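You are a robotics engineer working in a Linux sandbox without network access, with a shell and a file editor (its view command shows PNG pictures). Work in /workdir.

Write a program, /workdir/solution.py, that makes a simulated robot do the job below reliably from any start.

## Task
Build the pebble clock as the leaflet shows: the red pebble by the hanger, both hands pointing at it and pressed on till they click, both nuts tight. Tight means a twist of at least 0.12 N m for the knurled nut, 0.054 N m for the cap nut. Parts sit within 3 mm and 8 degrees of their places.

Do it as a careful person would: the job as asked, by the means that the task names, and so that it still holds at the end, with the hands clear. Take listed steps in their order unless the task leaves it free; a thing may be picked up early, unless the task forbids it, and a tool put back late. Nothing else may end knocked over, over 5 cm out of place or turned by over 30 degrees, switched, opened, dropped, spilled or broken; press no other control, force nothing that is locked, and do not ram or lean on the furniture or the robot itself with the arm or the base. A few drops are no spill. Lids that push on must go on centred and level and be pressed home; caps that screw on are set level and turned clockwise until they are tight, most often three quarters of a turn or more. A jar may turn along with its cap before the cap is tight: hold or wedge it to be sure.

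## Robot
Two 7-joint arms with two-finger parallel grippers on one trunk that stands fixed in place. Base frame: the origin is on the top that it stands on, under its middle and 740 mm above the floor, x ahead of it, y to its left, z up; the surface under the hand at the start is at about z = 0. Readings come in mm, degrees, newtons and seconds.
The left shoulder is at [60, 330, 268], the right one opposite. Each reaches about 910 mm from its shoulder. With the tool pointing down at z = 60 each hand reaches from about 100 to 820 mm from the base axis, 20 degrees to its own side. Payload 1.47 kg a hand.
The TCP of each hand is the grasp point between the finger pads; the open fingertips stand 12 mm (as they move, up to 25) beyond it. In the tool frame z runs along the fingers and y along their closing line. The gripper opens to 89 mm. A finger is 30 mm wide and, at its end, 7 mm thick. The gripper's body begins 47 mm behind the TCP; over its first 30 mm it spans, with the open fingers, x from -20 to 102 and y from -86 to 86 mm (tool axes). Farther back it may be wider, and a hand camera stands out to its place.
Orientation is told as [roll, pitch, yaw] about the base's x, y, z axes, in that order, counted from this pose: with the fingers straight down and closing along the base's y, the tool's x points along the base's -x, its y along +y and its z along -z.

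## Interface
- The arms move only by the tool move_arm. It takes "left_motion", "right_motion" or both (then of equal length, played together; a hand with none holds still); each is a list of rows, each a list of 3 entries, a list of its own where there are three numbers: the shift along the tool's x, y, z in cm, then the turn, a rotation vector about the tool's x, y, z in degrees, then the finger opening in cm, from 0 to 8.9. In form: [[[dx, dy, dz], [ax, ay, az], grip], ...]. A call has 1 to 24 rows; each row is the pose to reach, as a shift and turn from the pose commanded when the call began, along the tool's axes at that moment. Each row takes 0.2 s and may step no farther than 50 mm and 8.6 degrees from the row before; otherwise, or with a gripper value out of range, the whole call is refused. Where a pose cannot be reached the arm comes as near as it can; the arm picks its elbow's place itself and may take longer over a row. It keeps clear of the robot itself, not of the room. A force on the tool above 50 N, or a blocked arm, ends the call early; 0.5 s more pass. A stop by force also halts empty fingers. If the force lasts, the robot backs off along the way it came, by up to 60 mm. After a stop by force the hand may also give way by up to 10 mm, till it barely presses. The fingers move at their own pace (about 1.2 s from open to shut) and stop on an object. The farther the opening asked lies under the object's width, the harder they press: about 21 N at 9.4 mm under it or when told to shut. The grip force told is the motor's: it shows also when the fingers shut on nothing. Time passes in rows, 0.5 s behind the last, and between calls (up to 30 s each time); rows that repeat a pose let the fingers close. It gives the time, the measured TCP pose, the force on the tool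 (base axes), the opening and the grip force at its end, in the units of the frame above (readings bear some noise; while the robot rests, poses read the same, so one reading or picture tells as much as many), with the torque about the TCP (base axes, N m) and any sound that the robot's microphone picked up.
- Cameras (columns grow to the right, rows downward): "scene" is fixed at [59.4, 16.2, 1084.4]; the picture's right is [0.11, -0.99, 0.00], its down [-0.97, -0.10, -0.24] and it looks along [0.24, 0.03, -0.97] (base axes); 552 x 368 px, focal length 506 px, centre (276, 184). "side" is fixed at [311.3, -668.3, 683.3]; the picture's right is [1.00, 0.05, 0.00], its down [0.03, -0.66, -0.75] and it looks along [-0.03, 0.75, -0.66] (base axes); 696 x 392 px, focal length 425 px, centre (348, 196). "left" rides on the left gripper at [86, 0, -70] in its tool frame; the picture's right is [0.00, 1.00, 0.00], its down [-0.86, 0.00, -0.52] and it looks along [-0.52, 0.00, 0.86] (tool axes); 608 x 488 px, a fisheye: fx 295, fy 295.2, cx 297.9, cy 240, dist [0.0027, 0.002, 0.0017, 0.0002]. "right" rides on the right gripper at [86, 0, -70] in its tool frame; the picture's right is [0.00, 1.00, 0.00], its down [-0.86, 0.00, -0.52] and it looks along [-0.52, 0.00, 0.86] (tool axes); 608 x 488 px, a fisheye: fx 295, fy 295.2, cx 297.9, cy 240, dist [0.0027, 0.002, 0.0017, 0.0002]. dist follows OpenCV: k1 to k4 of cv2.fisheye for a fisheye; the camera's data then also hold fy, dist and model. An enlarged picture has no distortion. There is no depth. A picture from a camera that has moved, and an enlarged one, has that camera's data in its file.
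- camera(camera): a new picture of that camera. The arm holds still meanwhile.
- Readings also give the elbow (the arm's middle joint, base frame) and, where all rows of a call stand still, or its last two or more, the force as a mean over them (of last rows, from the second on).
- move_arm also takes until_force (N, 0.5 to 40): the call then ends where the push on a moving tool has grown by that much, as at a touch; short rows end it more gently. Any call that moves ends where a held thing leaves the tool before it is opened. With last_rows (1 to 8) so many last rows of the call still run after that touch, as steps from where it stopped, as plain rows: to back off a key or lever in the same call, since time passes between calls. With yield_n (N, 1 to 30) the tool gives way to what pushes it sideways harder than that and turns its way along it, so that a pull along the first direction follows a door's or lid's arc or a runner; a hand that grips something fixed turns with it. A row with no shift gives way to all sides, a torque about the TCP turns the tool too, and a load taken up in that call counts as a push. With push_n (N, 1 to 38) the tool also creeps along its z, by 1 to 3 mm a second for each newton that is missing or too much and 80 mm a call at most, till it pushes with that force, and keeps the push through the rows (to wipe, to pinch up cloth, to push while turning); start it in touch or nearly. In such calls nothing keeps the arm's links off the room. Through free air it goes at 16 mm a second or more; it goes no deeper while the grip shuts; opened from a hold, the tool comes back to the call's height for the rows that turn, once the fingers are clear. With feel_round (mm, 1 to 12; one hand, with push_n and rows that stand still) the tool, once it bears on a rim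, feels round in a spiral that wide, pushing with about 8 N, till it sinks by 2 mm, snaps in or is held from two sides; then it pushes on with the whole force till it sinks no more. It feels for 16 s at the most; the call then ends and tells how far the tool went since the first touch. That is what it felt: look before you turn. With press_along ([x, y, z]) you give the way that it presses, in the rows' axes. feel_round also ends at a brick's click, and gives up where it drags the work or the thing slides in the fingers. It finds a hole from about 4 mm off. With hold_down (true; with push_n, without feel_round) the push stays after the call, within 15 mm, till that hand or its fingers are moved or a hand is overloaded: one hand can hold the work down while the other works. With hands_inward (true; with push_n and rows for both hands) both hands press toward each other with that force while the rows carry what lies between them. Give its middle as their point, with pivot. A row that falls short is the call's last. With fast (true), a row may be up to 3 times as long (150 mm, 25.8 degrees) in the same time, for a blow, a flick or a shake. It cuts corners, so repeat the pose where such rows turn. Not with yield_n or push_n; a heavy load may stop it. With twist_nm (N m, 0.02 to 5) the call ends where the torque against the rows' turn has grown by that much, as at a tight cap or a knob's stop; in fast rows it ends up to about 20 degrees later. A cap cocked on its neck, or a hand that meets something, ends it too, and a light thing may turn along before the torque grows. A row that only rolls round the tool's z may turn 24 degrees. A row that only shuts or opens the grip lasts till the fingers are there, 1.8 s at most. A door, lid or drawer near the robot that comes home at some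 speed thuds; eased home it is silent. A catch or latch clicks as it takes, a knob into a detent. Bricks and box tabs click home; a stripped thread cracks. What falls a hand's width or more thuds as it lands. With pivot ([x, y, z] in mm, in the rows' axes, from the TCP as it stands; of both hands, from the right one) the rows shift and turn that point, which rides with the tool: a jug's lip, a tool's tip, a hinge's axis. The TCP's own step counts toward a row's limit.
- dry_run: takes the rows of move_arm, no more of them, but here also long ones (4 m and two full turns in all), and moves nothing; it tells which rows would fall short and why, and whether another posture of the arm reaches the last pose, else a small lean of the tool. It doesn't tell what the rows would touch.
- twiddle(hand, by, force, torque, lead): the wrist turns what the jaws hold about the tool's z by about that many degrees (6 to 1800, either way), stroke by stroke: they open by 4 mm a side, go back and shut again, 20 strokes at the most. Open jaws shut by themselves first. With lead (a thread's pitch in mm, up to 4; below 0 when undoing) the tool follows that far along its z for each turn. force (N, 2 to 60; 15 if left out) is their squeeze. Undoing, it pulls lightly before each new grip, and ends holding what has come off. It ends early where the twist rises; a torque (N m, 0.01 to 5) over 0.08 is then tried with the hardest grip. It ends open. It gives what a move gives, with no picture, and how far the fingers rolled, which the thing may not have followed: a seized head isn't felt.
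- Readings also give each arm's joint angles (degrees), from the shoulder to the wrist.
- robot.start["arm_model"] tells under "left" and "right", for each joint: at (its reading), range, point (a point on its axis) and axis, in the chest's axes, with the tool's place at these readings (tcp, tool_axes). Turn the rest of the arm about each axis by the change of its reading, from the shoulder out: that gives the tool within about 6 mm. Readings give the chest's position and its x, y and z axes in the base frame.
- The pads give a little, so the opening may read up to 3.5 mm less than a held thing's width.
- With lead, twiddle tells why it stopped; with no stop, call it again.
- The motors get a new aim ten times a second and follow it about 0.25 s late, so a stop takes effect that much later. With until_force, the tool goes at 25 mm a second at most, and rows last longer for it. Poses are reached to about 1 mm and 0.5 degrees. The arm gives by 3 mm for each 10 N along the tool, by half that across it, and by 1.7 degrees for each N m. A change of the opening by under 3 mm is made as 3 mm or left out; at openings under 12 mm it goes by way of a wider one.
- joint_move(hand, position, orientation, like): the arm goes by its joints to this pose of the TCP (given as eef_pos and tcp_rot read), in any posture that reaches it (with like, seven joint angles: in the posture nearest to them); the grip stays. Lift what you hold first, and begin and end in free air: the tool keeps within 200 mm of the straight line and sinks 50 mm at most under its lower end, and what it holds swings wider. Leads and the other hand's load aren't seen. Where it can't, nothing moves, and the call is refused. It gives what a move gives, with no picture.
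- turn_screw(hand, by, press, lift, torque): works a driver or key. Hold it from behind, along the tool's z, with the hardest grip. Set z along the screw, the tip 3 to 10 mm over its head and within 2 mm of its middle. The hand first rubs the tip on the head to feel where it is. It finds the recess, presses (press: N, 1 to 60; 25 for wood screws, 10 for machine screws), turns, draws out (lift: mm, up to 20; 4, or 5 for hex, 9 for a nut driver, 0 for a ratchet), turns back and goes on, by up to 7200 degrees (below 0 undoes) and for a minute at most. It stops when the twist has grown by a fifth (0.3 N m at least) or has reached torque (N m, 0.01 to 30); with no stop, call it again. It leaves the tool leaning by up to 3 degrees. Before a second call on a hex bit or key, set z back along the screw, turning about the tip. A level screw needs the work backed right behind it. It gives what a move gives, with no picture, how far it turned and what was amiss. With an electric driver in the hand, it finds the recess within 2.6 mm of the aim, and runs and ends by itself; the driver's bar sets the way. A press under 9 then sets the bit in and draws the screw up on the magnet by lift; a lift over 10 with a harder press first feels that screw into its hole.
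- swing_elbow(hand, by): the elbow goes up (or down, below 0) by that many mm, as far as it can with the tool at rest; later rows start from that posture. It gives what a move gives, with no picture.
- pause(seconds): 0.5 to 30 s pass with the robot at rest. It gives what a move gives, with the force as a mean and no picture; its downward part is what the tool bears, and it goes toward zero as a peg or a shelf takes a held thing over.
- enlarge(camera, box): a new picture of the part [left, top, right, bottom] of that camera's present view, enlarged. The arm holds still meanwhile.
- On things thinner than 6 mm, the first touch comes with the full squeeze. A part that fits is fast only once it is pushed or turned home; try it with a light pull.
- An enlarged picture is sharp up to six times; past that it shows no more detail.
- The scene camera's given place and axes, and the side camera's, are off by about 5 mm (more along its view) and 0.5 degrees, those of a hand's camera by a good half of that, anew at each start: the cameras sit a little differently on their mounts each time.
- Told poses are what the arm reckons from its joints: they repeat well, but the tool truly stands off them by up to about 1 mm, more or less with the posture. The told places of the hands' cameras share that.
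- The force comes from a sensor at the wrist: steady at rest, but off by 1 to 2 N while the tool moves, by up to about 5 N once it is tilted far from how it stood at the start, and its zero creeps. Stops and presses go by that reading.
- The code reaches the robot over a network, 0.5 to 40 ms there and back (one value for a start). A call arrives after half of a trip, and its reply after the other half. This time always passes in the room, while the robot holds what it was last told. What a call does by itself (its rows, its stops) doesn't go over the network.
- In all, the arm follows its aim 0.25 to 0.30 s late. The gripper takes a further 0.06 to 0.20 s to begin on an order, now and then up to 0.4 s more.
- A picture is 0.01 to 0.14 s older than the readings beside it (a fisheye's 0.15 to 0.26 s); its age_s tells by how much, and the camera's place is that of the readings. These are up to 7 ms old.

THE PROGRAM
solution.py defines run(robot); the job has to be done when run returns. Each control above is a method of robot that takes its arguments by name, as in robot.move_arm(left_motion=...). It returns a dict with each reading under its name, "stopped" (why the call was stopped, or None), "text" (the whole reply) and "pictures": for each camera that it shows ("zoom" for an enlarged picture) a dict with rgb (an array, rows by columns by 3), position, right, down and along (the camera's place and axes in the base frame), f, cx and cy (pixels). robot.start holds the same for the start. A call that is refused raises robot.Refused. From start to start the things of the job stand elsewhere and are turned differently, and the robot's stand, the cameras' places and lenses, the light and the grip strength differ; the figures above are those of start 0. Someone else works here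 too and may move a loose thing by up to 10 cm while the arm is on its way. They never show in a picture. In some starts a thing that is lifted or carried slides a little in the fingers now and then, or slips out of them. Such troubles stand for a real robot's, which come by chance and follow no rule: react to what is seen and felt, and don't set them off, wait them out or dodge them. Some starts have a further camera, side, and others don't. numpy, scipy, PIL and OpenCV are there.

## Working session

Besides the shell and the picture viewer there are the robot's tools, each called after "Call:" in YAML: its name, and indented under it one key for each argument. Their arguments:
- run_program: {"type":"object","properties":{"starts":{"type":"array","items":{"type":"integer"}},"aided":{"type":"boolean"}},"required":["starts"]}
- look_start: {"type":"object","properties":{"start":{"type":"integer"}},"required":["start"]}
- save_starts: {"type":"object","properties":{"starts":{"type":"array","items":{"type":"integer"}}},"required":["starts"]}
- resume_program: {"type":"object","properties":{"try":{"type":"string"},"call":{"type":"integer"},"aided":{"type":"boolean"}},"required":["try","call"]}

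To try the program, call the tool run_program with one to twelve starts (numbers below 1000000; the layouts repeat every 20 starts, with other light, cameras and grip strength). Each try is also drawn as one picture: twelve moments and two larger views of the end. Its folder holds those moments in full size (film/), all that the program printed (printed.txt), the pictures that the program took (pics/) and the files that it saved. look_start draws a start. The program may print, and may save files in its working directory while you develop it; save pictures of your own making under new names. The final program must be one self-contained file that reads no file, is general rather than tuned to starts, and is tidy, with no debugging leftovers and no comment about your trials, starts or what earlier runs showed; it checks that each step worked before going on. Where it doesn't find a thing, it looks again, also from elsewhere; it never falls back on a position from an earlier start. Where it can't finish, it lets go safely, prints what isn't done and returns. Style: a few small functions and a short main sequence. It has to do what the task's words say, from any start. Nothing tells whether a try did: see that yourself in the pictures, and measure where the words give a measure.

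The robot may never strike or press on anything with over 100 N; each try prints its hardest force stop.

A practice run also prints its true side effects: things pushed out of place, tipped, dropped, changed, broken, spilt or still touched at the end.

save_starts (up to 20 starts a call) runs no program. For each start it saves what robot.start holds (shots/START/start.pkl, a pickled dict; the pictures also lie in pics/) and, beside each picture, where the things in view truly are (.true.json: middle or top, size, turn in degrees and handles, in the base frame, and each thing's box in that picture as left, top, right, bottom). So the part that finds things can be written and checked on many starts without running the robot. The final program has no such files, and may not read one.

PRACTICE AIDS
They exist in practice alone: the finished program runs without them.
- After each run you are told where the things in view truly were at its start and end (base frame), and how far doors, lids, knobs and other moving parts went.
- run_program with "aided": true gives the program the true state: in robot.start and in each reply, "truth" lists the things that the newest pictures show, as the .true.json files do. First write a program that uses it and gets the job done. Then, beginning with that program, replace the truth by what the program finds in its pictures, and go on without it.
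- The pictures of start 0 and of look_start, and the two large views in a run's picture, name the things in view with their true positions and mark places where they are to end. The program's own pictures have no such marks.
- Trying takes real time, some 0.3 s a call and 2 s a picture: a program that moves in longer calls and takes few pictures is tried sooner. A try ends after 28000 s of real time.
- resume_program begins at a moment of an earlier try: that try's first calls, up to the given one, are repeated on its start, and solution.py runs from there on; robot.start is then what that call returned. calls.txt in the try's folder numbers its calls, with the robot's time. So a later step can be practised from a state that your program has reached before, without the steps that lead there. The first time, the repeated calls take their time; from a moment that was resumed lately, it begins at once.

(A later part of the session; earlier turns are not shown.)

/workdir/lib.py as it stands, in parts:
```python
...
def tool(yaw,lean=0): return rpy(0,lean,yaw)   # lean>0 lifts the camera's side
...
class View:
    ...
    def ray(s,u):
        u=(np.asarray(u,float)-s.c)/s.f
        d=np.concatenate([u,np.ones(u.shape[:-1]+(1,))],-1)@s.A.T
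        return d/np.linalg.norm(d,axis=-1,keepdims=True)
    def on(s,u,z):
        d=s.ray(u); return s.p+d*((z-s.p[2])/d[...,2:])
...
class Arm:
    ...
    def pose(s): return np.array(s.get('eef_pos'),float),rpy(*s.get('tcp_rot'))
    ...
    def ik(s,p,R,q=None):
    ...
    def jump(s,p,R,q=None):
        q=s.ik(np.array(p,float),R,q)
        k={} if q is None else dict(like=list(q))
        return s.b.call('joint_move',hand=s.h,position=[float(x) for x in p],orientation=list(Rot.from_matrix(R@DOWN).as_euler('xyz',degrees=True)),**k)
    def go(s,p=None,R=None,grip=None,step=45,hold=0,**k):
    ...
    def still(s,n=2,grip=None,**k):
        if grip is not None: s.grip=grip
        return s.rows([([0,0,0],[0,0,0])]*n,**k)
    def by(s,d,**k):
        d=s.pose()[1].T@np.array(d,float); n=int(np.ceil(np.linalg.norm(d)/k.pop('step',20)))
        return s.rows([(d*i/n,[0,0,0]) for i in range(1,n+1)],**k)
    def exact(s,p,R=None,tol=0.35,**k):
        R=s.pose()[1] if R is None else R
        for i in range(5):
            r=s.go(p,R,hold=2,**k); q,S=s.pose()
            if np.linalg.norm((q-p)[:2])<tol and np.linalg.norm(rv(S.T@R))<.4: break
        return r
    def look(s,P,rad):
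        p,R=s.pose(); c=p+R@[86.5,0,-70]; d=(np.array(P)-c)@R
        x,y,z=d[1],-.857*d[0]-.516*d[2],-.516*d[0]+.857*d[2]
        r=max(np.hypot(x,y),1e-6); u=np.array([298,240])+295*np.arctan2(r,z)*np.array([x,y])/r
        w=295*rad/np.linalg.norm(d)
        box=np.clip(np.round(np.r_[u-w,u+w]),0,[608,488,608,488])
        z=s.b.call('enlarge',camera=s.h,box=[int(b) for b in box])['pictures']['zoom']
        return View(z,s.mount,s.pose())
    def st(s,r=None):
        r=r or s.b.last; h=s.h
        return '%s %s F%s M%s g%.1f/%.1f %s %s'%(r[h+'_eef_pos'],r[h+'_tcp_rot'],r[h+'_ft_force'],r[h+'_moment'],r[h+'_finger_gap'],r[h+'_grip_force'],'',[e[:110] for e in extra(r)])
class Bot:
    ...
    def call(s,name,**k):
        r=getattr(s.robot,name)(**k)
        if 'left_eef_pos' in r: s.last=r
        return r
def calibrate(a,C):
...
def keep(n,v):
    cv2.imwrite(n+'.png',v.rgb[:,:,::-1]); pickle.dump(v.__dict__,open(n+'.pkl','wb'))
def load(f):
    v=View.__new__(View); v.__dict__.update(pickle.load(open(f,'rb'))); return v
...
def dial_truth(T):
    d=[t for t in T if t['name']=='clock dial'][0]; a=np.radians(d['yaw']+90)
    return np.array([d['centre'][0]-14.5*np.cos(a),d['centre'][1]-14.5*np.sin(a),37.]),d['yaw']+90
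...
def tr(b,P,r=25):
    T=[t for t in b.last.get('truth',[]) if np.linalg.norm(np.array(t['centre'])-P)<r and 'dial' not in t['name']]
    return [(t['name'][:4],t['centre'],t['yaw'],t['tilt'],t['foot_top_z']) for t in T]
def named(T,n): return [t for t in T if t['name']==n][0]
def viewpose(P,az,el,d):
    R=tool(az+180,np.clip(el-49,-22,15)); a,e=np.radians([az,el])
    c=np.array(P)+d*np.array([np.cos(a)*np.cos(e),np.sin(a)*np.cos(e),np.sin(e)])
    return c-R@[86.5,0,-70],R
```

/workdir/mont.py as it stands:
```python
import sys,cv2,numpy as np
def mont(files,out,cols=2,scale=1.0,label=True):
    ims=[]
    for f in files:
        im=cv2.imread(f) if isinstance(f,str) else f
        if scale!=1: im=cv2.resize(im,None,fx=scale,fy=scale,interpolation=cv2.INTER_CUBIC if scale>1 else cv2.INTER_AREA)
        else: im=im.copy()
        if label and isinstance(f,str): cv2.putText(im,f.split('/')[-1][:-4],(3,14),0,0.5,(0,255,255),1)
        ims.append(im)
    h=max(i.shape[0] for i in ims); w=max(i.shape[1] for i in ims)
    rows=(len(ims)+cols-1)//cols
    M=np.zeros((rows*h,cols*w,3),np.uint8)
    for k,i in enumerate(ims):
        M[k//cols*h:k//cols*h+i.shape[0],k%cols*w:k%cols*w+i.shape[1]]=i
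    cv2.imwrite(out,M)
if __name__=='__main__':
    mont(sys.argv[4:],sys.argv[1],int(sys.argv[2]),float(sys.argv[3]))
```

```bash
cd /workdir && cat > e11.py <<'E'
def main(robot):
    b=Bot(robot); L,R=b.L,b.R
    T=robot.start['truth']; C,dyaw=dial_truth(T)
    R.go([330,-100,260]); D=calibrate(R,C)
    R.jump([350,-300,200],tool(-90)); DL=calibrate(L,C)
    L.jump([D[0],D[1]+150,125],tool(-90,-40))
    N=np.array(named(T,'knurled nut')['centre'])
    Q=N+[0,-26,0]
    for k,(az,el,d) in enumerate(((180,80,200),(180,45,200),(180,24,240),(135,30,230),(90,45,200),(270,45,200))):
        p,M=viewpose(Q,az,el,d)
        if R.ik(p,M) is None: print('no',az,el); continue
        R.jump(p,M); R.still(3); keep('n%d'%k,R.look(Q,45))
    R.jump(N+[0,0,110],tool(-90)); R.still(3,grip=35); R.still(3)
    v=R.look(N,25)
    hsv=cv2.cvtColor(v.rgb,cv2.COLOR_RGB2HSV); m=((hsv[...,0]>12)&(hsv[...,0]<26)&(hsv[...,1]>120)).astype(np.uint8)
    c=max(cv2.findContours(m,cv2.RETR_EXTERNAL,cv2.CHAIN_APPROX_NONE)[0],key=cv2.contourArea)[:,0]
    (x,y),r=cv2.minEnclosingCircle(v.on(c,22)[:,:2].astype(np.float32)); print('nut',x,y,r)
    R.exact([x,y,60]); R.exact([x,y,16+24.5])
    R.still(1,grip=10)
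    R.by([0,0,20]); R.go([x,y,120])
    R.exact([D[0],D[1],71+24])
    R.by([0,0,-40],until_force=4); print(R.st())
    R.still(5,push_n=5); print(R.st())
    t0=time.time()
    for i in range(4):
        r=b.call('twiddle',hand='right',by=1800,force=20,torque=0.18,lead=1.25); print(R.st(),r['clock'],time.time()-t0)
        if r['stopped']: break
    print(r['text'])
    R.by([0,0,70])
    keep('s0',L.look([D[0],D[1],50],30))
    print(D.tolist(),DL.tolist(),L.mount.tolist(),R.mount.tolist())
E
cat lib.py e11.py > solution.py
```

```text
(no output)
```

Call:
run_program:
  starts: [14]
  aided: true

```text
start 14: the program ran to its end; ended at 312 s after 71 calls; force stops 0; side effects: none; picture: runs/013_start14/film.png
truly, at the start (base frame, mm): clock dial middle [326.0, 30.0, 33.0], turned 8.0 degrees; pegged pebble middle [349.0, -200.0, 24.0], turned -152.0 degrees; pegged pebble middle [264.0, 366.0, 23.0], turned 85.0 degrees; pegged pebble middle [264.0, 310.0, 23.0], turned -155.0 degrees; pegged pebble middle [349.0, -260.0, 24.0], turned 14.0 degrees; pegged pebble middle [264.0, 254.0, 23.0], turned 43.0 degrees; pegged pebble middle [320.0, 366.0, 23.0], turned -129.0 degrees; pegged pebble middle [465.0, -180.0, 14.0], turned -19.0 degrees; pegged pebble middle [320.0, 310.0, 23.0], turned -136.0 degrees; pegged pebble middle [320.0, 254.0, 23.0], turned 129.0 degrees; pegged pebble middle [446.0, -267.0, 14.0], turned -90.0 degrees; pegged pebble middle [376.0, 366.0, 23.0], turned 177.0 degrees; pegged pebble middle [376.0, 310.0, 23.0], turned -177.0 degrees; knurled nut middle [290.0, -208.0, 18.0], turned 90.0 degrees; hour hand middle [242.0, -160.0, 13.0], turned -1.0 degrees; minute hand middle [268.0, -430.0, 5.0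], turned -173.0 degrees
truly, at the end (base frame, mm): clock dial middle [324.0, 30.0, 33.0], turned 7.0 degrees; pegged pebble middle [349.0, -200.0, 24.0], turned -152.0 degrees; pegged pebble middle [264.0, 366.0, 23.0], turned 85.0 degrees; pegged pebble middle [264.0, 310.0, 23.0], turned -155.0 degrees; pegged pebble middle [349.0, -260.0, 24.0], turned 14.0 degrees; pegged pebble middle [264.0, 254.0, 23.0], turned 43.0 degrees; pegged pebble middle [320.0, 366.0, 23.0], turned -129.0 degrees; pegged pebble middle [465.0, -180.0, 14.0], turned -19.0 degrees; pegged pebble middle [320.0, 310.0, 23.0], turned -136.0 degrees; pegged pebble middle [320.0, 254.0, 23.0], turned 129.0 degrees; pegged pebble middle [446.0, -267.0, 14.0], turned -90.0 degrees; pegged pebble middle [376.0, 366.0, 23.0], turned 177.0 degrees; pegged pebble middle [376.0, 310.0, 23.0], turned -177.0 degrees; knurled nut middle [320.0, -28.0, 38.0], turned 83.0 degrees; hour hand middle [242.0, -160.0, 13.0], turned -1.0 degrees; minute hand middle [268.0, -430.0, 5.0], turned -173.0 degrees
```

```bash
cd /workdir && cat runs/013_start14/log.txt; python3 mont.py v/a.png 4 0.6 runs/013_start14/n?.png runs/013_start14/s0.png; tail -25 runs/013_start14/calls.txt | cut -c1-200
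```

```text
cal right [-2.99, 2.12, 3.67, 0.06, 0.41, -0.83, 329.39, 15.39, 33.21, 9.34] [[-0.16, -0.07], [-0.07, -0.02], [-0.01, 0.17], [0.44, -0.06], [-0.09, -0.08]]
cal left [-2.12, -1.22, -2.25, -0.06, 0.27, -0.5, 328.95, 15.88, 33.23, 8.72] [[0.03, -0.12], [0.11, 0.06], [-0.1, -0.02], [0.12, 0.06], [-0.1, 0.06]]
no 180 45
no 180 24
nut 290.333740234375 -208.5324249267578 10.413298606872559
[329.6, 15.7, 59.2] [-0.1, 0.2, -90.0] F[0.3, -0.6, 0.7] M[0.05, 0.04, -0.01] g9.9/0.1  ['stopped in row 3 (right hand): the force on the tool changed by as much as was asked; the commanded pose now l']
[329.8, 15.8, 59.1] [0.0, 0.2, -90.0] F[-0.4, -0.4, 3.8] M[0.04, 0.06, -0.01] g9.9/0.1  []
[328.3, 15.4, 59.5] [-0.1, 0.1, 155.4] F[0.2, -0.1, -0.3] M[0.04, 0.04, -0.01] g14.5/0.0  ['fingers rolled: 645.0', 'strokes: 8'] 153.2 33.617740869522095
[326.9, 14.5, 59.5] [0.2, 0.3, 75.4] F[0.4, -0.3, 0.7] M[0.08, 0.04, 0.0] g13.9/0.0  ['fingers rolled: 980.0', 'strokes: 6'] 214.0 65.93613982200623
[326.4, 15.2, 59.2] [-0.2, 0.3, 75.8] F[0.8, -0.3, 0.3] M[0.08, 0.08, -0.01] g13.9/0.0  ['fingers rolled: 900.0', 'strokes: 6'] 273.6 96.86858177185059
[325.8, 15.6, 59.2] [0.0, 0.1, 136.1] F[0.7, -0.1, 0.4] M[0.07, 0.07, 0.0] g13.9/0.0  ['fingers rolled: 260.0', 'strokes: 4', 'stopped: it turns too hard, or the strokes slip, at about 0.10 N m'] 310.3 117.61673092842102
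clock: 310.3
left_eef_pos: [329.8, 165.3, 124.8]
left_tcp_rot: [0.0, -39.9, -90.1]
left_ft_force: [-0.7, 0.3, -0.4]
left_mean force: [-0.82, 0.4, -0.34]
left_moment: [-0.07, -0.07, 0.04]
left_finger_gap: 88.8
left_grip_force: 0.1
left_joint angles: [13.3, -23.0, -2.7, 164.0, 57.3, 47.1, 57.0]
left_elbow: [-4.0, 348.2, 557.9]
right_eef_pos: [325.8, 15.6, 59.2]
right_tcp_rot: [0.0, 0.1, 136.1]
right_ft_force: [0.7, -0.1, 0.4]
right_mean force: [0.56, -0.13, 0.2]
right_moment: [0.07, 0.07, 0.0]
right_finger_gap: 13.9
right_grip_force: 0.0
right_joint angles: [39.6, 10.6, 12.6, 135.6, -4.3, 34.1, 99.6]
right_elbow: [133.2, -255.0, 546.8]
chest position: [0.1, 0.1, 267.9]
chest axes: [[1.0, 0.0, 0.0], [0.0, 1.0, 0.0], [0.0, 0.0, 1.0]]
fingers rolled: 260.0
strokes: 4
stopped: it turns too hard, or the strokes slip, at about 0.10 N m
[329.3881990115409, 15.387686560837702, 33.2087239905216, 9.3428835467578] [328.9473458653803, 15.881030189967415, 33.23244282493785, 8.715863977085714] [-2.119125684245655, -1.2217544468309658, -2.253245935472677, -0.06463231801761404, 0.27246004995729056, -0.5013829696261953] [-2.9857137165455647, 2.1150194986898434, 3.6724249790030723, 0.057910420095794675, 0.4111771103769223, -0.8265798270274094]
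real 162.4374294281006
47 70.5 s move_arm
48 71.7 s move_arm
49 71.7 s enlarge
50 73.0 s move_arm
51 74.2 s move_arm
52 75.3 s move_arm
53 76.4 s move_arm
54 77.6 s move_arm
55 78.7 s move_arm
56 80.0 s move_arm
57 81.0 s move_arm
58 81.9 s move_arm
59 83.6 s move_arm
60 84.8 s move_arm
61 85.9 s move_arm
62 87.0 s move_arm
63 88.1 s move_arm
64 90.5 s move_arm
65 92.0 s move_arm
66 153.2 s twiddle
67 214.0 s twiddle
68 273.6 s twiddle
69 310.3 s twiddle
70 311.6 s move_arm
71 311.6 s enlarge
```

View /workdir/v/a.png

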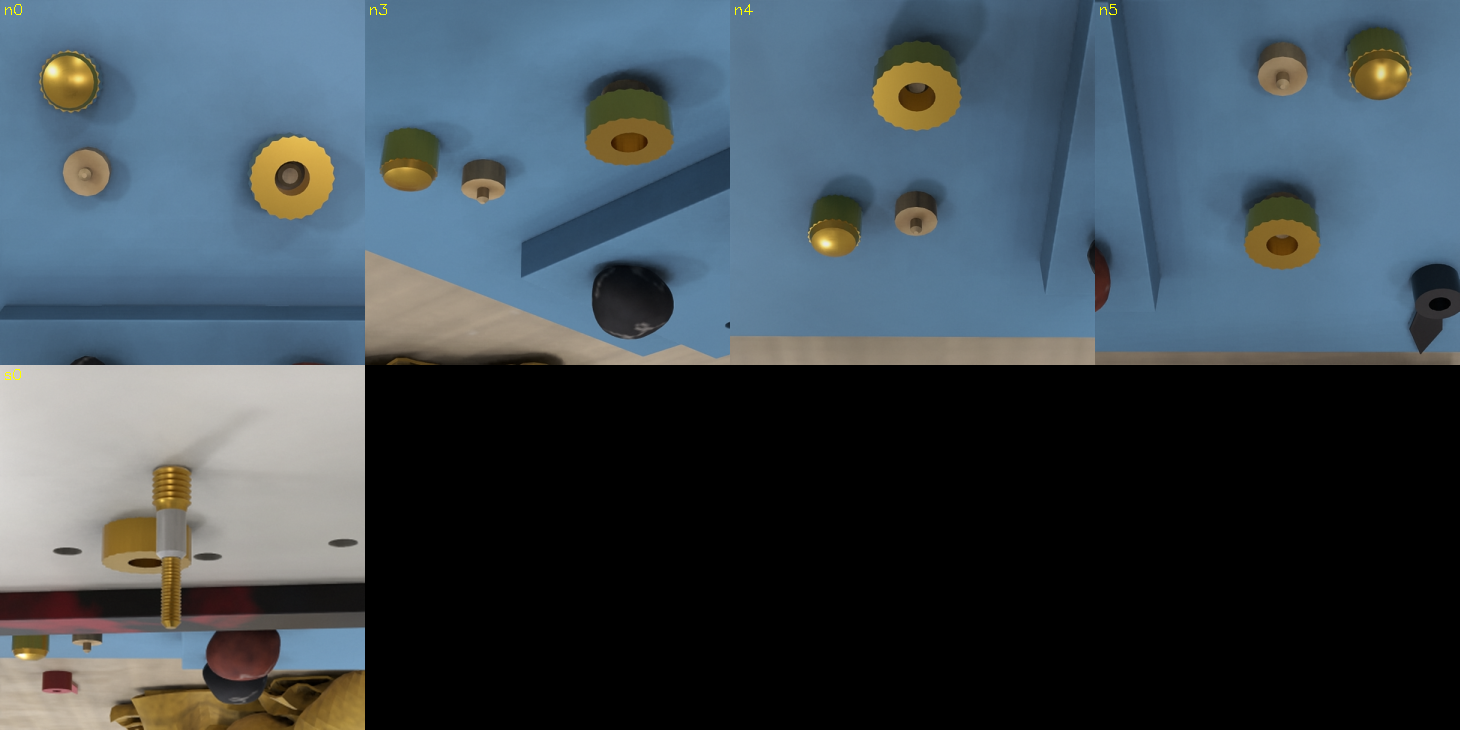

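View /workdir/runs/013_start14/film.png

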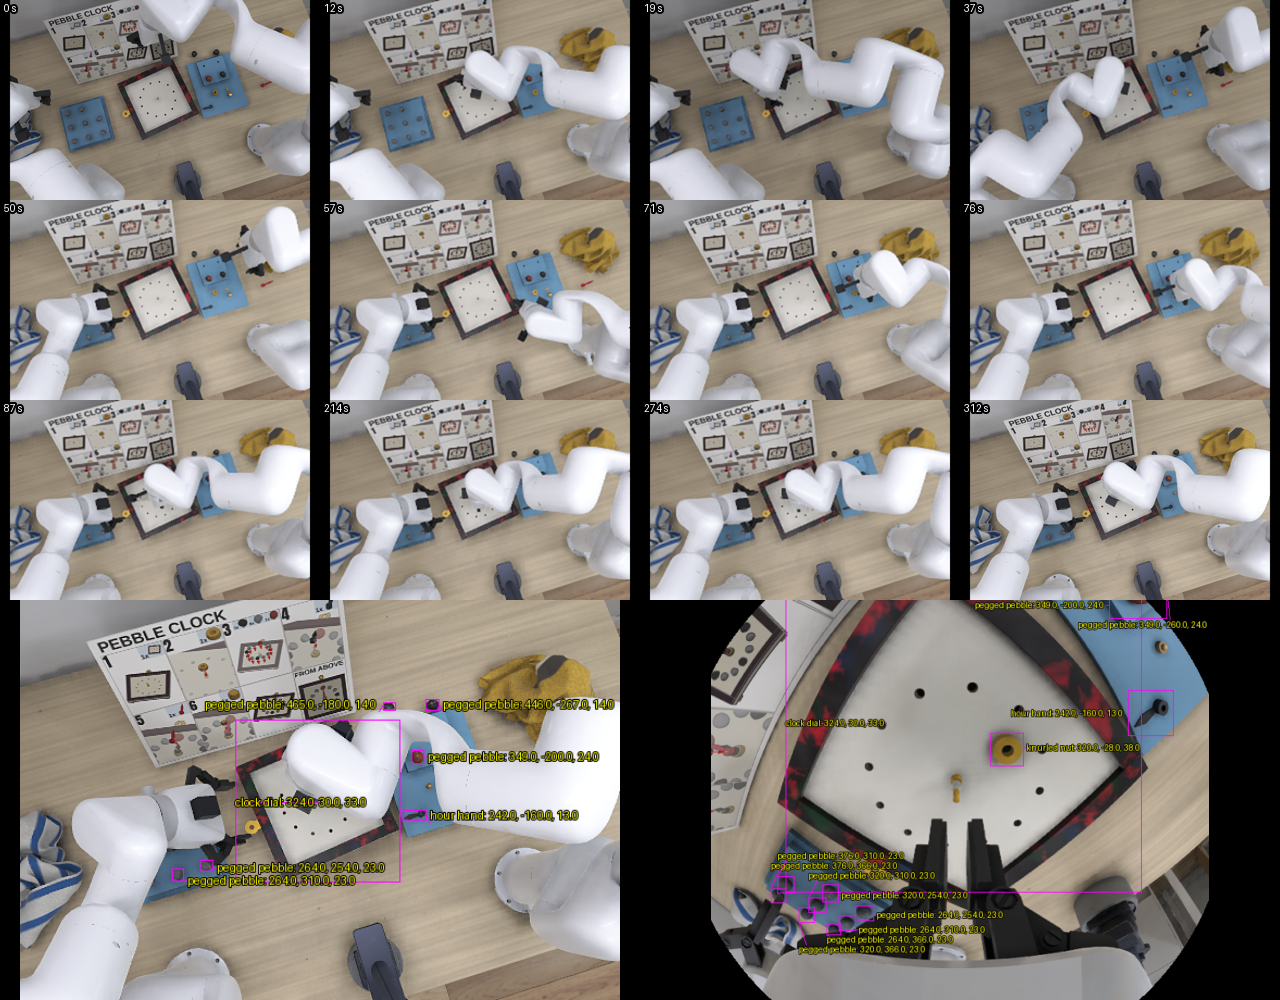

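```bash
cd /workdir && cat > e12.py <<'E'
def main(robot):
    b=Bot(robot); L,R=b.L,b.R
    D=[329.3881990115409, 15.387686560837702, 33.2087239905216, 9.3428835467578]
    x,y=290.333740234375,-208.5324249267578
    c0=b.call
    def call(n,**k):
        r=c0(n,**k); print(n,r['clock'],R.st(),r['stopped']); return r
    b.call=call
    R.grip=35
    R.still(1,grip=10)
    R.by([0,0,20]); R.go([x,y,120])
    R.exact([D[0],D[1],71+24])
E
cat lib.py e12.py > solution.py; sed -n 50,66p runs/013_start14/calls.txt
```

```text
50 73.0 s move_arm
51 74.2 s move_arm
52 75.3 s move_arm
53 76.4 s move_arm
54 77.6 s move_arm
55 78.7 s move_arm
56 80.0 s move_arm
57 81.0 s move_arm
58 81.9 s move_arm
59 83.6 s move_arm
60 84.8 s move_arm
61 85.9 s move_arm
62 87.0 s move_arm
63 88.1 s move_arm
64 90.5 s move_arm
65 92.0 s move_arm
66 153.2 s twiddle
```

Call:
resume_program:
  try: "runs/013_start14"
  call: 55
  aided: true

```text
start 14: the program ran to its end; ended at 88 s after 8 calls; force stops 0; side effects: none; picture: runs/014_start14/film.png
truly, at the start (base frame, mm): clock dial middle [326.0, 30.0, 33.0], turned 8.0 degrees; pegged pebble middle [349.0, -200.0, 24.0], turned -152.0 degrees; pegged pebble middle [264.0, 366.0, 23.0], turned 85.0 degrees; pegged pebble middle [264.0, 310.0, 23.0], turned -155.0 degrees; pegged pebble middle [349.0, -260.0, 24.0], turned 14.0 degrees; pegged pebble middle [264.0, 254.0, 23.0], turned 43.0 degrees; pegged pebble middle [320.0, 366.0, 23.0], turned -129.0 degrees; pegged pebble middle [465.0, -180.0, 14.0], turned -19.0 degrees; pegged pebble middle [320.0, 310.0, 23.0], turned -136.0 degrees; pegged pebble middle [320.0, 254.0, 23.0], turned 129.0 degrees; pegged pebble middle [446.0, -267.0, 14.0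], turned -90.0 degrees; pegged pebble middle [376.0, 366.0, 23.0], turned 177.0 degrees; pegged pebble middle [376.0, 310.0, 23.0], turned -177.0 degrees; knurled nut middle [290.0, -208.0, 18.0], turned 90.0 degrees; hour hand middle [242.0, -160.0, 13.0], turned -1.0 degrees; minute hand middle [268.0, -430.0, 5.0], turned -173.0 degrees
truly, at the end (base frame, mm): clock dial middle [326.0, 30.0, 33.0], turned 8.0 degrees; pegged pebble middle [349.0, -200.0, 24.0], turned -152.0 degrees; pegged pebble middle [264.0, 366.0, 23.0], turned 85.0 degrees; pegged pebble middle [264.0, 310.0, 23.0], turned -155.0 degrees; pegged pebble middle [349.0, -260.0, 24.0], turned 14.0 degrees; pegged pebble middle [264.0, 254.0, 23.0], turned 43.0 degrees; pegged pebble middle [320.0, 366.0, 23.0], turned -129.0 degrees; pegged pebble middle [465.0, -180.0, 14.0], turned -19.0 degrees; pegged pebble middle [320.0, 310.0, 23.0], turned -136.0 degrees; pegged pebble middle [320.0, 254.0, 23.0], turned 129.0 degrees; pegged pebble middle [446.0, -267.0, 14.0], turned -90.0 degrees; pegged pebble middle [376.0, 366.0, 23.0], turned 177.0 degrees; pegged pebble middle [376.0, 310.0, 23.0], turned -177.0 degrees; knurled nut middle [322.0, -29.0, 38.0], turned 82.0 degrees; hour hand middle [242.0, -160.0, 13.0], turned -1.0 degrees; minute hand middle [268.0, -430.0, 5.0], turned -173.0 degrees
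```

```bash
cd /workdir && cat runs/014*/log.txt
```

```text
move_arm 80.0 [290.3, -208.7, 40.4] [-0.1, 0.2, -90.0] F[0.2, -0.3, -0.1] M[0.04, 0.03, -0.01] g20.8/27.7  [] None
move_arm 81.0 [289.7, -208.6, 60.1] [-0.1, 0.2, -90.0] F[0.1, -0.5, -0.2] M[0.08, 0.02, -0.01] g20.8/27.8  [] None
move_arm 81.9 [291.4, -208.0, 120.8] [0.0, 0.3, -90.0] F[0.5, -0.2, 0.0] M[0.04, 0.05, -0.01] g20.8/27.6  [] None
move_arm 83.6 [329.0, 15.7, 92.6] [-0.2, 0.0, -90.0] F[0.7, -0.2, -0.2] M[0.04, 0.11, 0.0] g9.9/0.0  ['stopped in row 8 (right hand): the held thing left the tool; the commanded pose is now the measured one'] stopped in row 8 (right hand): the held thing left the tool; the commanded pose is now the measured one
move_arm 84.8 [329.8, 15.3, 94.9] [-0.1, 0.2, -90.0] F[0.5, -0.2, -0.2] M[0.04, 0.07, -0.01] g9.9/0.0  [] None
move_arm 85.9 [328.9, 15.6, 95.0] [-0.1, 0.2, -90.0] F[0.3, -0.4, -0.2] M[0.07, 0.05, -0.01] g9.9/0.1  [] None
move_arm 87.0 [329.7, 15.2, 94.9] [0.1, 0.7, -90.0] F[0.1, -0.3, -0.3] M[0.05, 0.02, -0.01] g9.9/0.1  [] None
move_arm 88.2 [329.8, 15.3, 94.8] [-0.1, 0.2, -90.0] F[0.1, -0.4, -0.3] M[0.08, 0.02, -0.01] g9.9/0.1  [] None
real 4.993726015090942
```

```bash
cd /workdir && cat > e13.py <<'E'
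def main(robot):
    b=Bot(robot); L,R=b.L,b.R
    C=np.array([327,15,34.])
    L.mount=np.array([-2.119125684245655, -1.2217544468309658, -2.253245935472677, -0.06463231801761404, 0.27246004995729056, -0.5013829696261953])
    L.jump([300,400,250],tool(-90))
    D=calibrate(R,C)
    L.jump([D[0],D[1]+170,125],tool(-90,-40))
    N=np.array([320,-28,38.])
    R.jump(N+[0,0,110],tool(-180)); R.still(3,grip=35); R.still(3)
    v=R.look(N,25); keep('k0',v)
    hsv=cv2.cvtColor(v.rgb,cv2.COLOR_RGB2HSV); m=((hsv[...,0]>12)&(hsv[...,0]<26)&(hsv[...,1]>120)).astype(np.uint8)
    c=max(cv2.findContours(m,cv2.RETR_EXTERNAL,cv2.CHAIN_APPROX_NONE)[0],key=cv2.contourArea)[:,0]
    top=v.on(c,42)[:,:2]; x=top[:,0].max()-10.5; y=(top[:,1].max()+top[:,1].min())/2; print(x,y,top.min(0),top.max(0))
    R.exact([x,y,80]); R.exact([x,y,35+24.8])
    R.still(1,grip=10); print(R.st())
    R.by([0,0,40]); print(R.st())
    R.exact([D[0],D[1],71+24]); print(R.st())
    R.by([0,0,-40],until_force=4); print(R.st())
    R.still(5,push_n=5); print(R.st())
    t0=time.time()
    for i in range(4):
        r=b.call('twiddle',hand='right',by=1800,force=20,torque=0.18,lead=1.25); print(R.st(),r['clock'],time.time()-t0)
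        if r['stopped']: break
    R.by([0,0,70])
    keep('s0',L.look([D[0],D[1],50],30))
    L.jump([300,400,250],tool(-90))
    D=calibrate(R,C)
    L.jump([D[0],D[1]+170,125],tool(-90,-40))
    print(D.tolist(),R.mount.tolist())
E
cat lib.py e13.py > solution.py
```

```text
(no output)
```

Call:
resume_program:
  try: "runs/013_start14"
  call: 71
  aided: true

```text
start 14: the program ran to its end; ended at 571 s after 58 calls; force stops 0; side effects: none; picture: runs/015_start14/film.png
truly, at the start (base frame, mm): clock dial middle [326.0, 30.0, 33.0], turned 8.0 degrees; pegged pebble middle [349.0, -200.0, 24.0], turned -152.0 degrees; pegged pebble middle [264.0, 366.0, 23.0], turned 85.0 degrees; pegged pebble middle [264.0, 310.0, 23.0], turned -155.0 degrees; pegged pebble middle [349.0, -260.0, 24.0], turned 14.0 degrees; pegged pebble middle [264.0, 254.0, 23.0], turned 43.0 degrees; pegged pebble middle [320.0, 366.0, 23.0], turned -129.0 degrees; pegged pebble middle [465.0, -180.0, 14.0], turned -19.0 degrees; pegged pebble middle [320.0, 310.0, 23.0], turned -136.0 degrees; pegged pebble middle [320.0, 254.0, 23.0], turned 129.0 degrees; pegged pebble middle [446.0, -267.0, 14.0], turned -90.0 degrees; pegged pebble middle [376.0, 366.0, 23.0], turned 177.0 degrees; pegged pebble middle [376.0, 310.0, 23.0], turned -177.0 degrees; knurled nut middle [290.0, -208.0, 18.0], turned 90.0 degrees; hour hand middle [242.0, -160.0, 13.0], turned -1.0 degrees; minute hand middle [268.0, -430.0, 5.0], turned -173.0 degrees
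truly, at the end (base frame, mm): clock dial middle [325.0, 30.0, 33.0], turned 8.0 degrees; pegged pebble middle [349.0, -200.0, 24.0], turned -152.0 degrees; pegged pebble middle [264.0, 366.0, 23.0], turned 85.0 degrees; pegged pebble middle [264.0, 310.0, 23.0], turned -155.0 degrees; pegged pebble middle [349.0, -260.0, 24.0], turned 14.0 degrees; pegged pebble middle [264.0, 254.0, 23.0], turned 43.0 degrees; pegged pebble middle [320.0, 366.0, 23.0], turned -129.0 degrees; pegged pebble middle [465.0, -180.0, 14.0], turned -19.0 degrees; pegged pebble middle [320.0, 310.0, 23.0], turned -136.0 degrees; pegged pebble middle [320.0, 254.0, 23.0], turned 129.0 degrees; pegged pebble middle [446.0, -267.0, 14.0], turned -90.0 degrees; pegged pebble middle [376.0, 366.0, 23.0], turned 177.0 degrees; pegged pebble middle [376.0, 310.0, 23.0], turned -177.0 degrees; knurled nut middle [327.0, 15.0, 38.0], turned 90.0 degrees; hour hand middle [242.0, -160.0, 13.0], turned -1.0 degrees; minute hand middle [268.0, -430.0, 5.0], turned -173.0 degrees
```

```bash
cd /workdir && cat runs/015*/log.txt; tail -3 runs/015*/calls.txt
```

```text
cal right [-1.78, 2.53, 3.48, 0.1, 0.14, -0.33, 329.76, 14.95, 33.57, 8.76] [[-0.11, 0.06], [0.03, 0.18], [0.03, 0.11], [0.04, -0.04], [-0.03, -0.15]]
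332.99626763878956 -49.73487469124276 [342.00065207 -51.70976137] [343.49626764 -47.75998801]
[332.0, -50.4, 59.1] [-0.1, 0.0, 180.0] F[0.5, -0.3, 0.5] M[0.06, 0.07, 0.0] g9.2/0.1  []
[331.9, -50.3, 99.6] [-0.1, 0.1, 180.0] F[0.1, -0.2, -0.1] M[0.06, 0.01, 0.0] g9.2/0.2  []
[330.0, 15.2, 94.4] [-0.1, 0.0, 180.0] F[0.2, -0.8, 0.3] M[0.13, 0.03, 0.0] g9.2/0.1  []
[330.3, 15.4, 67.1] [0.0, 0.0, 180.0] F[0.0, -0.5, 0.3] M[0.04, 0.03, 0.0] g9.2/0.0  ['stopped in row 2 (right hand): the force on the tool changed by as much as was asked; the commanded pose now l']
[330.4, 15.6, 67.1] [0.0, 0.0, 180.0] F[-0.6, -1.6, 4.4] M[-0.02, 0.12, -0.01] g9.2/0.6  []
[328.6, 15.7, 67.3] [0.1, 0.5, 69.8] F[0.2, -0.1, 0.5] M[0.04, 0.0, 0.0] g12.9/0.4  ['fingers rolled: 1010.0', 'strokes: 7'] 365.8 33.88063645362854
[329.1, 15.7, 67.3] [0.3, 0.4, 79.8] F[0.3, -0.3, 0.1] M[0.06, 0.0, 0.01] g12.9/0.2  ['fingers rolled: 890.0', 'strokes: 6'] 425.1 68.6133599281311
[327.2, 15.2, 67.4] [0.5, -0.2, 80.1] F[0.3, -0.5, 0.4] M[0.09, 0.01, -0.01] g12.9/0.1  ['fingers rolled: 900.0', 'strokes: 6'] 484.6 99.59587812423706
[328.4, 14.0, 68.3] [0.4, -0.5, 80.0] F[0.2, 0.0, -0.3] M[0.02, 0.04, -0.01] g12.9/0.3  ['fingers rolled: 900.0', 'strokes: 6'] 544.8 130.80920386314392
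cal right [-2.11, 2.83, 3.51, 0.21, 0.2, -0.36, 328.2, 14.28, 33.39, 8.14] [[0.02, 0.01], [-0.12, 0.08], [0.03, -0.02], [0.11, 0.04], [0.01, 0.07]]
[328.20156965888003, 14.275480543400196, 33.38558433265242, 8.142646547015023] [-2.113863851248785, 2.8274814843139033, 3.511383668671456, 0.21120462243516447, 0.1966618164137975, -0.3591405607187728]
real 168.71032190322876
127 568.6 s move_arm
128 568.6 s enlarge
129 570.8 s joint_move
```

```bash
cd /workdir && python3 mont.py v/a.png 2 0.6 runs/015_start14/k0.png runs/015_start14/s0.png; sed -n 56,74p runs/015_start14/calls.txt; ls runs/015_start14; cat runs/015_start14/printed.txt | head
```

```text
56 80.0 s move_arm
57 81.0 s move_arm
58 81.9 s move_arm
59 84.0 s move_arm
60 85.2 s move_arm
61 86.3 s move_arm
62 87.4 s move_arm
63 88.5 s move_arm
64 90.5 s move_arm
65 92.0 s move_arm
66 154.3 s twiddle
67 214.2 s twiddle
68 246.9 s twiddle
69 258.7 s twiddle
70 260.1 s move_arm
71 260.1 s enlarge
72 261.9 s joint_move
73 264.2 s joint_move
74 265.4 s move_arm
calls.txt
film
film.png
k0.pkl
k0.png
log.txt
pics
printed.txt
s0.pkl
s0.png
solution.py
```

View /workdir/v/a.png

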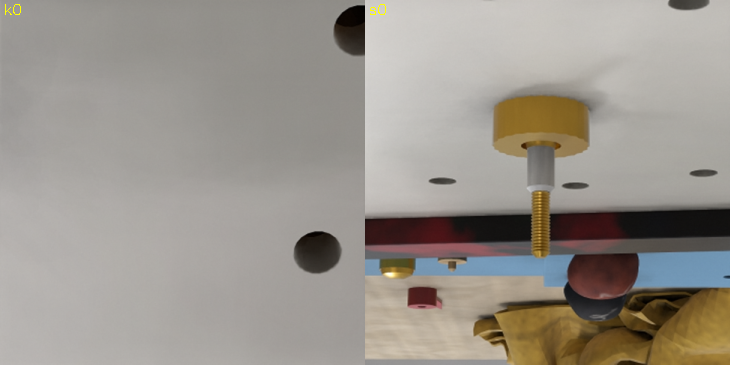

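```bash
cd /workdir && cat > e14.py <<'E'
def main(robot):
    b=Bot(robot); L,R=b.L,b.R
    C=np.array([327,15,34.]); dyaw=98
    L.mount=np.array([-2.119125684245655, -1.2217544468309658, -2.253245935472677, -0.06463231801761404, 0.27246004995729056, -0.5013829696261953])
    L.jump([300,400,250],tool(-90))
    D=calibrate(R,C)
    L.jump([D[0],D[1]+190,125],tool(-90,-40))
    T=[dict(name='hour hand',centre=[242,-160,13],yaw=-1),dict(name='minute hand',centre=[268,-430,5],yaw=-173)]
    for k,(n,off,zs,z0) in enumerate((('hour hand',15.5,44,8),('minute hand',23.5,53,0))):
        t=named(T,n); a=t['yaw']+90; u=np.array([np.cos(np.radians(a)),np.sin(np.radians(a)),0]); P=np.array(t['centre'])-off*u
        flip=0; yaw=(a+230)%360-230
        if yaw>10: yaw-=180; flip=180
        R.jump(P+[0,0,110],tool(yaw)); R.still(3,grip=30); R.still(3)
        v=R.look(P+u*off,40); keep('a%d'%k,v)
        R.exact([P[0],P[1],60]); R.exact([P[0],P[1],z0+1.5+24.7]); R.still(1,grip=4); print(R.st())
        R.by([0,0,20]); R.go([P[0],P[1],110]); 
        R.jump([D[0],D[1],110],tool(dyaw-180 if flip else dyaw-360)); R.exact([D[0],D[1],69+26]); print(R.st())
        keep('d%d'%k,R.look([D[0],D[1],72],25)); keep('c%d'%k,L.look([D[0],D[1],60],30))
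        R.by([0,0,zs+26-R.pose()[0][2]-3],until_force=4,step=5); print('down',R.st())
        keep('e%d'%k,L.look([D[0],D[1],50],30))
        R.still(6,push_n=8); print('push',R.st())
        keep('g%d'%k,L.look([D[0],D[1],50],30))
        R.still(1,grip=25); R.by([0,0,25]); R.still(2)
        keep('h%d'%k,L.look([D[0],D[1],50],30)); print(tr(b,D[:3],50))
        R.still(1,grip=8); R.exact([D[0],D[1],95]); print(R.st())
        R.by([0,0,zs+9+24-R.pose()[0][2]-3],until_force=4,step=5); print('touch',R.st())
        for f in (10,15,20,25,30):
            r=R.still(6,push_n=f); print('push',f,R.st())
        R.by([0,0,40])
        keep('f%d'%k,L.look([D[0],D[1],50],30)); print(tr(b,D[:3],50))
    print(D.tolist(),R.mount.tolist())
E
cat lib.py e14.py > solution.py
```

```text
(no output)
```

Call:
resume_program:
  try: "runs/013_start14"
  call: 71
  aided: true

```text
start 14: the program ran to its end; ended at 375 s after 99 calls; force stops 0; side effects: none; picture: runs/016_start14/film.png
truly, at the start (base frame, mm): clock dial middle [326.0, 30.0, 33.0], turned 8.0 degrees; pegged pebble middle [349.0, -200.0, 24.0], turned -152.0 degrees; pegged pebble middle [264.0, 366.0, 23.0], turned 85.0 degrees; pegged pebble middle [264.0, 310.0, 23.0], turned -155.0 degrees; pegged pebble middle [349.0, -260.0, 24.0], turned 14.0 degrees; pegged pebble middle [264.0, 254.0, 23.0], turned 43.0 degrees; pegged pebble middle [320.0, 366.0, 23.0], turned -129.0 degrees; pegged pebble middle [465.0, -180.0, 14.0], turned -19.0 degrees; pegged pebble middle [320.0, 310.0, 23.0], turned -136.0 degrees; pegged pebble middle [320.0, 254.0, 23.0], turned 129.0 degrees; pegged pebble middle [446.0, -267.0, 14.0], turned -90.0 degrees; pegged pebble middle [376.0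, 366.0, 23.0], turned 177.0 degrees; pegged pebble middle [376.0, 310.0, 23.0], turned -177.0 degrees; knurled nut middle [290.0, -208.0, 18.0], turned 90.0 degrees; hour hand middle [242.0, -160.0, 13.0], turned -1.0 degrees; minute hand middle [268.0, -430.0, 5.0], turned -173.0 degrees
truly, at the end (base frame, mm): clock dial middle [327.0, 30.0, 33.0], turned 8.0 degrees; pegged pebble middle [349.0, -200.0, 24.0], turned -152.0 degrees; pegged pebble middle [264.0, 366.0, 23.0], turned 85.0 degrees; pegged pebble middle [264.0, 310.0, 23.0], turned -155.0 degrees; pegged pebble middle [349.0, -260.0, 24.0], turned 14.0 degrees; pegged pebble middle [264.0, 254.0, 23.0], turned 43.0 degrees; pegged pebble middle [320.0, 366.0, 23.0], turned -129.0 degrees; pegged pebble middle [465.0, -180.0, 14.0], turned -19.0 degrees; pegged pebble middle [320.0, 310.0, 23.0], turned -136.0 degrees; pegged pebble middle [320.0, 254.0, 23.0], turned 129.0 degrees; pegged pebble middle [446.0, -267.0, 14.0], turned -90.0 degrees; pegged pebble middle [376.0, 366.0, 23.0], turned 177.0 degrees; pegged pebble middle [376.0, 310.0, 23.0], turned -177.0 degrees; knurled nut middle [329.0, 16.0, 38.0], turned 90.0 degrees; hour hand middle [331.0, 31.0, 48.0], turned -9.0 degrees; minute hand middle [333.0, 39.0, 57.0], turned -11.0 degrees
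```

```bash
cd /workdir && cat runs/016*/log.txt; tail -1 runs/016*/calls.txt; cd runs/016*/; python3 ../../mont.py ../../v/a.png 7 0.38 a0.png d0.png c0.png e0.png g0.png h0.png f0.png a1.png d1.png c1.png e1.png g1.png h1.png f1.png
```

```text
cal right [-2.04, 2.34, 3.78, 0.11, 0.2, -0.35, 329.65, 15.04, 33.13, 8.81] [[-0.11, 0.07], [0.08, -0.04], [-0.01, 0.07], [0.03, 0.03], [-0.1, -0.0]]
[241.2, -175.2, 35.1] [0.0, 0.1, -91.0] F[0.4, -0.7, 0.6] M[0.12, 0.06, 0.0] g14.9/27.7  []
[329.9, 14.8, 95.3] [-0.1, -0.2, -82.2] F[-0.2, -0.5, -0.2] M[0.09, -0.04, 0.0] g14.9/27.8  []
down [330.3, 15.2, 79.3] [-0.1, -0.2, -82.2] F[0.4, 0.1, 0.6] M[0.03, 0.06, 0.0] g14.9/27.7  ['stopped in row 5 (right hand): the force on the tool changed by as much as was asked; the commanded pose now l']
push [330.4, 15.6, 79.3] [0.0, 0.1, -82.1] F[-1.7, -1.4, 8.0] M[-0.02, 0.12, 0.01] g14.9/27.9  []
[('knur', [329.0, 16.0, 38.0], 90.0, 0, [34.0, 42.0]), ('hour', [331.0, 31.0, 48.0], -10.0, 6, [41.0, 55.0])]
[329.8, 15.3, 95.5] [-0.1, -0.1, -82.2] F[0.3, -0.4, -0.2] M[0.07, 0.05, 0.01] g7.9/0.0  []
touch [330.5, 15.6, 78.1] [-0.1, -0.1, -82.2] F[0.6, -0.4, 1.0] M[0.04, 0.1, 0.0] g7.9/0.0  ['stopped in row 5 (right hand): the force on the tool changed by as much as was asked; the commanded pose now l']
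push 10 [330.5, 15.9, 77.8] [0.0, 0.0, -82.2] F[-0.7, -3.2, 10.1] M[-0.01, 0.11, 0.01] g7.9/0.0  []
push 15 [330.6, 15.9, 76.7] [-0.1, 0.0, -82.2] F[-1.5, -4.5, 14.2] M[-0.09, 0.2, 0.03] g8.2/0.5  ['heard: snap']
push 20 [330.8, 16.0, 76.6] [-0.1, 0.0, -82.1] F[-4.0, -7.3, 21.3] M[-0.16, 0.29, 0.04] g8.9/2.2  []
push 25 [331.1, 16.4, 76.6] [-0.2, -0.1, -82.1] F[-4.8, -8.1, 23.8] M[-0.19, 0.33, 0.05] g8.9/2.3  []
push 30 [331.4, 16.6, 76.6] [-0.2, 0.0, -82.1] F[-6.0, -8.9, 29.4] M[-0.21, 0.4, 0.06] g8.9/2.3  []
[('knur', [329.0, 16.0, 38.0], 90.0, 0, [34.0, 42.0]), ('hour', [331.0, 31.0, 48.0], -9.0, 0, [43.0, 52.0])]
[265.2, -406.7, 26.1] [-0.1, -0.1, -83.0] F[0.2, -0.2, 0.0] M[0.04, 0.02, 0.0] g14.9/27.1  []
[330.0, 15.8, 95.0] [-0.1, 0.1, 98.1] F[0.0, -0.1, -0.1] M[0.03, 0.0, 0.01] g14.9/27.5  []
down [330.0, 15.8, 91.9] [-0.1, 0.1, 98.1] F[0.0, -0.7, 0.1] M[0.1, 0.06, 0.01] g14.9/27.3  ['stopped in row 3 (right hand): the force on the tool changed by as much as was asked; the commanded pose now l']
push [330.0, 16.0, 91.8] [-0.2, 0.0, 98.2] F[-2.1, -2.4, 8.0] M[0.06, 0.11, 0.01] g14.9/27.3  []
[('knur', [329.0, 16.0, 38.0], 90.0, 0, [34.0, 42.0]), ('hour', [331.0, 31.0, 48.0], -9.0, 0, [43.0, 52.0]), ('minu', [329.0, 39.0, 58.0], 2.0, 21, [43.0, 74.0])]
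[329.7, 14.8, 94.4] [-0.1, 0.1, 98.1] F[0.0, 0.0, 0.0] M[0.01, 0.0, 0.01] g7.9/0.1  []
touch [330.1, 15.3, 87.6] [-0.1, 0.1, 98.1] F[0.6, -0.3, 1.2] M[0.07, 0.08, 0.01] g7.9/0.1  ['stopped in row 3 (right hand): the force on the tool changed by as much as was asked; the commanded pose now l']
push 10 [330.4, 15.4, 87.3] [-0.2, -0.1, 98.1] F[-1.8, -2.3, 10.4] M[0.01, 0.14, 0.01] g7.9/0.2  []
push 15 [330.6, 15.5, 87.1] [-0.2, 0.0, 98.2] F[-3.2, -4.1, 14.7] M[-0.05, 0.19, 0.02] g8.2/1.3  []
push 20 [330.2, 15.3, 86.5] [0.0, 0.1, 98.2] F[-5.3, -7.7, 20.2] M[-0.16, 0.28, 0.04] g8.9/1.6  ['heard: snap']
push 25 [330.6, 15.7, 86.5] [-0.3, 0.0, 98.1] F[-5.1, -8.7, 24.9] M[-0.14, 0.31, 0.07] g8.9/2.5  []
push 30 [330.8, 16.0, 86.3] [-0.2, 0.1, 98.1] F[-6.5, -10.6, 29.4] M[-0.23, 0.4, 0.09] g8.9/2.9  []
[('knur', [329.0, 16.0, 38.0], 90.0, 0, [34.0, 42.0]), ('hour', [331.0, 31.0, 48.0], -9.0, 0, [43.0, 52.0]), ('minu', [333.0, 39.0, 57.0], -11.0, 0, [53.0, 62.0])]
[329.6450886574836, 15.039704314910773, 33.13153766463109, 8.805367457843708] [-2.036128840226226, 2.3430117774062835, 3.7772079779669854, 0.11288093684920679, 0.20226599299749642, -0.34853151207343214]
real 63.35670471191406
170 375.4 s enlarge
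```

View /workdir/v/a.png

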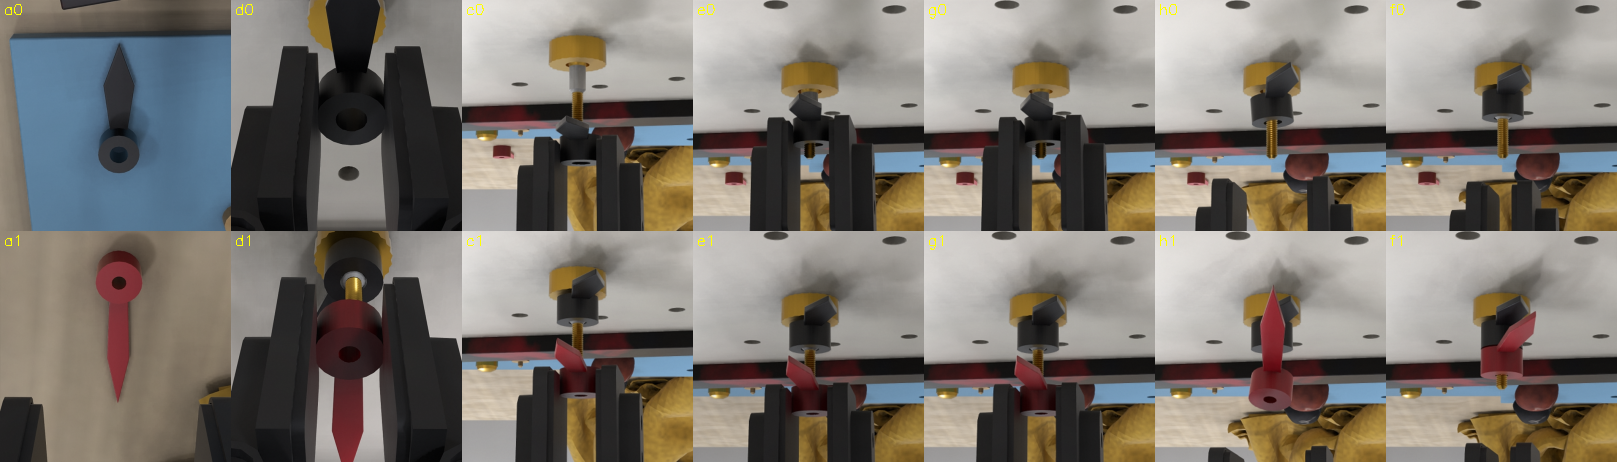

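```bash
cd /workdir && python3 - <<'E'
exec(open('lib.py').read())
import glob
V=[load(f) for f in sorted(glob.glob('runs/013_start14/n?.pkl'))]
def tri(obs):
    A=np.zeros((3,3));b=np.zeros(3)
    for v,u in obs:
        d=v.ray(np.array(u)); M=np.eye(3)-np.outer(d,d); A+=M; b+=M@v.p
    return np.linalg.solve(A,b)
s=1/.6
pin=[(85,174),(482-365,199),(915-730,222),(1283-1095,84)]
print('pin',tri([(v,np.array(u)*s) for v,u in zip(V,pin)]))
cap=[(69,81),(409-365,176),(834-730,239),(1379-1095,79)]
print('cap',tri([(v,np.array(u)*s) for v,u in zip(V,cap)]))
v=V[1]
im=cv2.resize(v.rgb[190:350,10:250,::-1],None,fx=5,fy=5,interpolation=cv2.INTER_CUBIC); cv2.imwrite('v/a.png',im)
print(v.p,v.f)
E
```

```text
pin [ 291.33790363 -260.45638219   15.58815405]
cap [ 268.6438142  -263.99880576   17.6203011 ]
[151.15326934 -99.85964807 131.86081667] 1460.1
```

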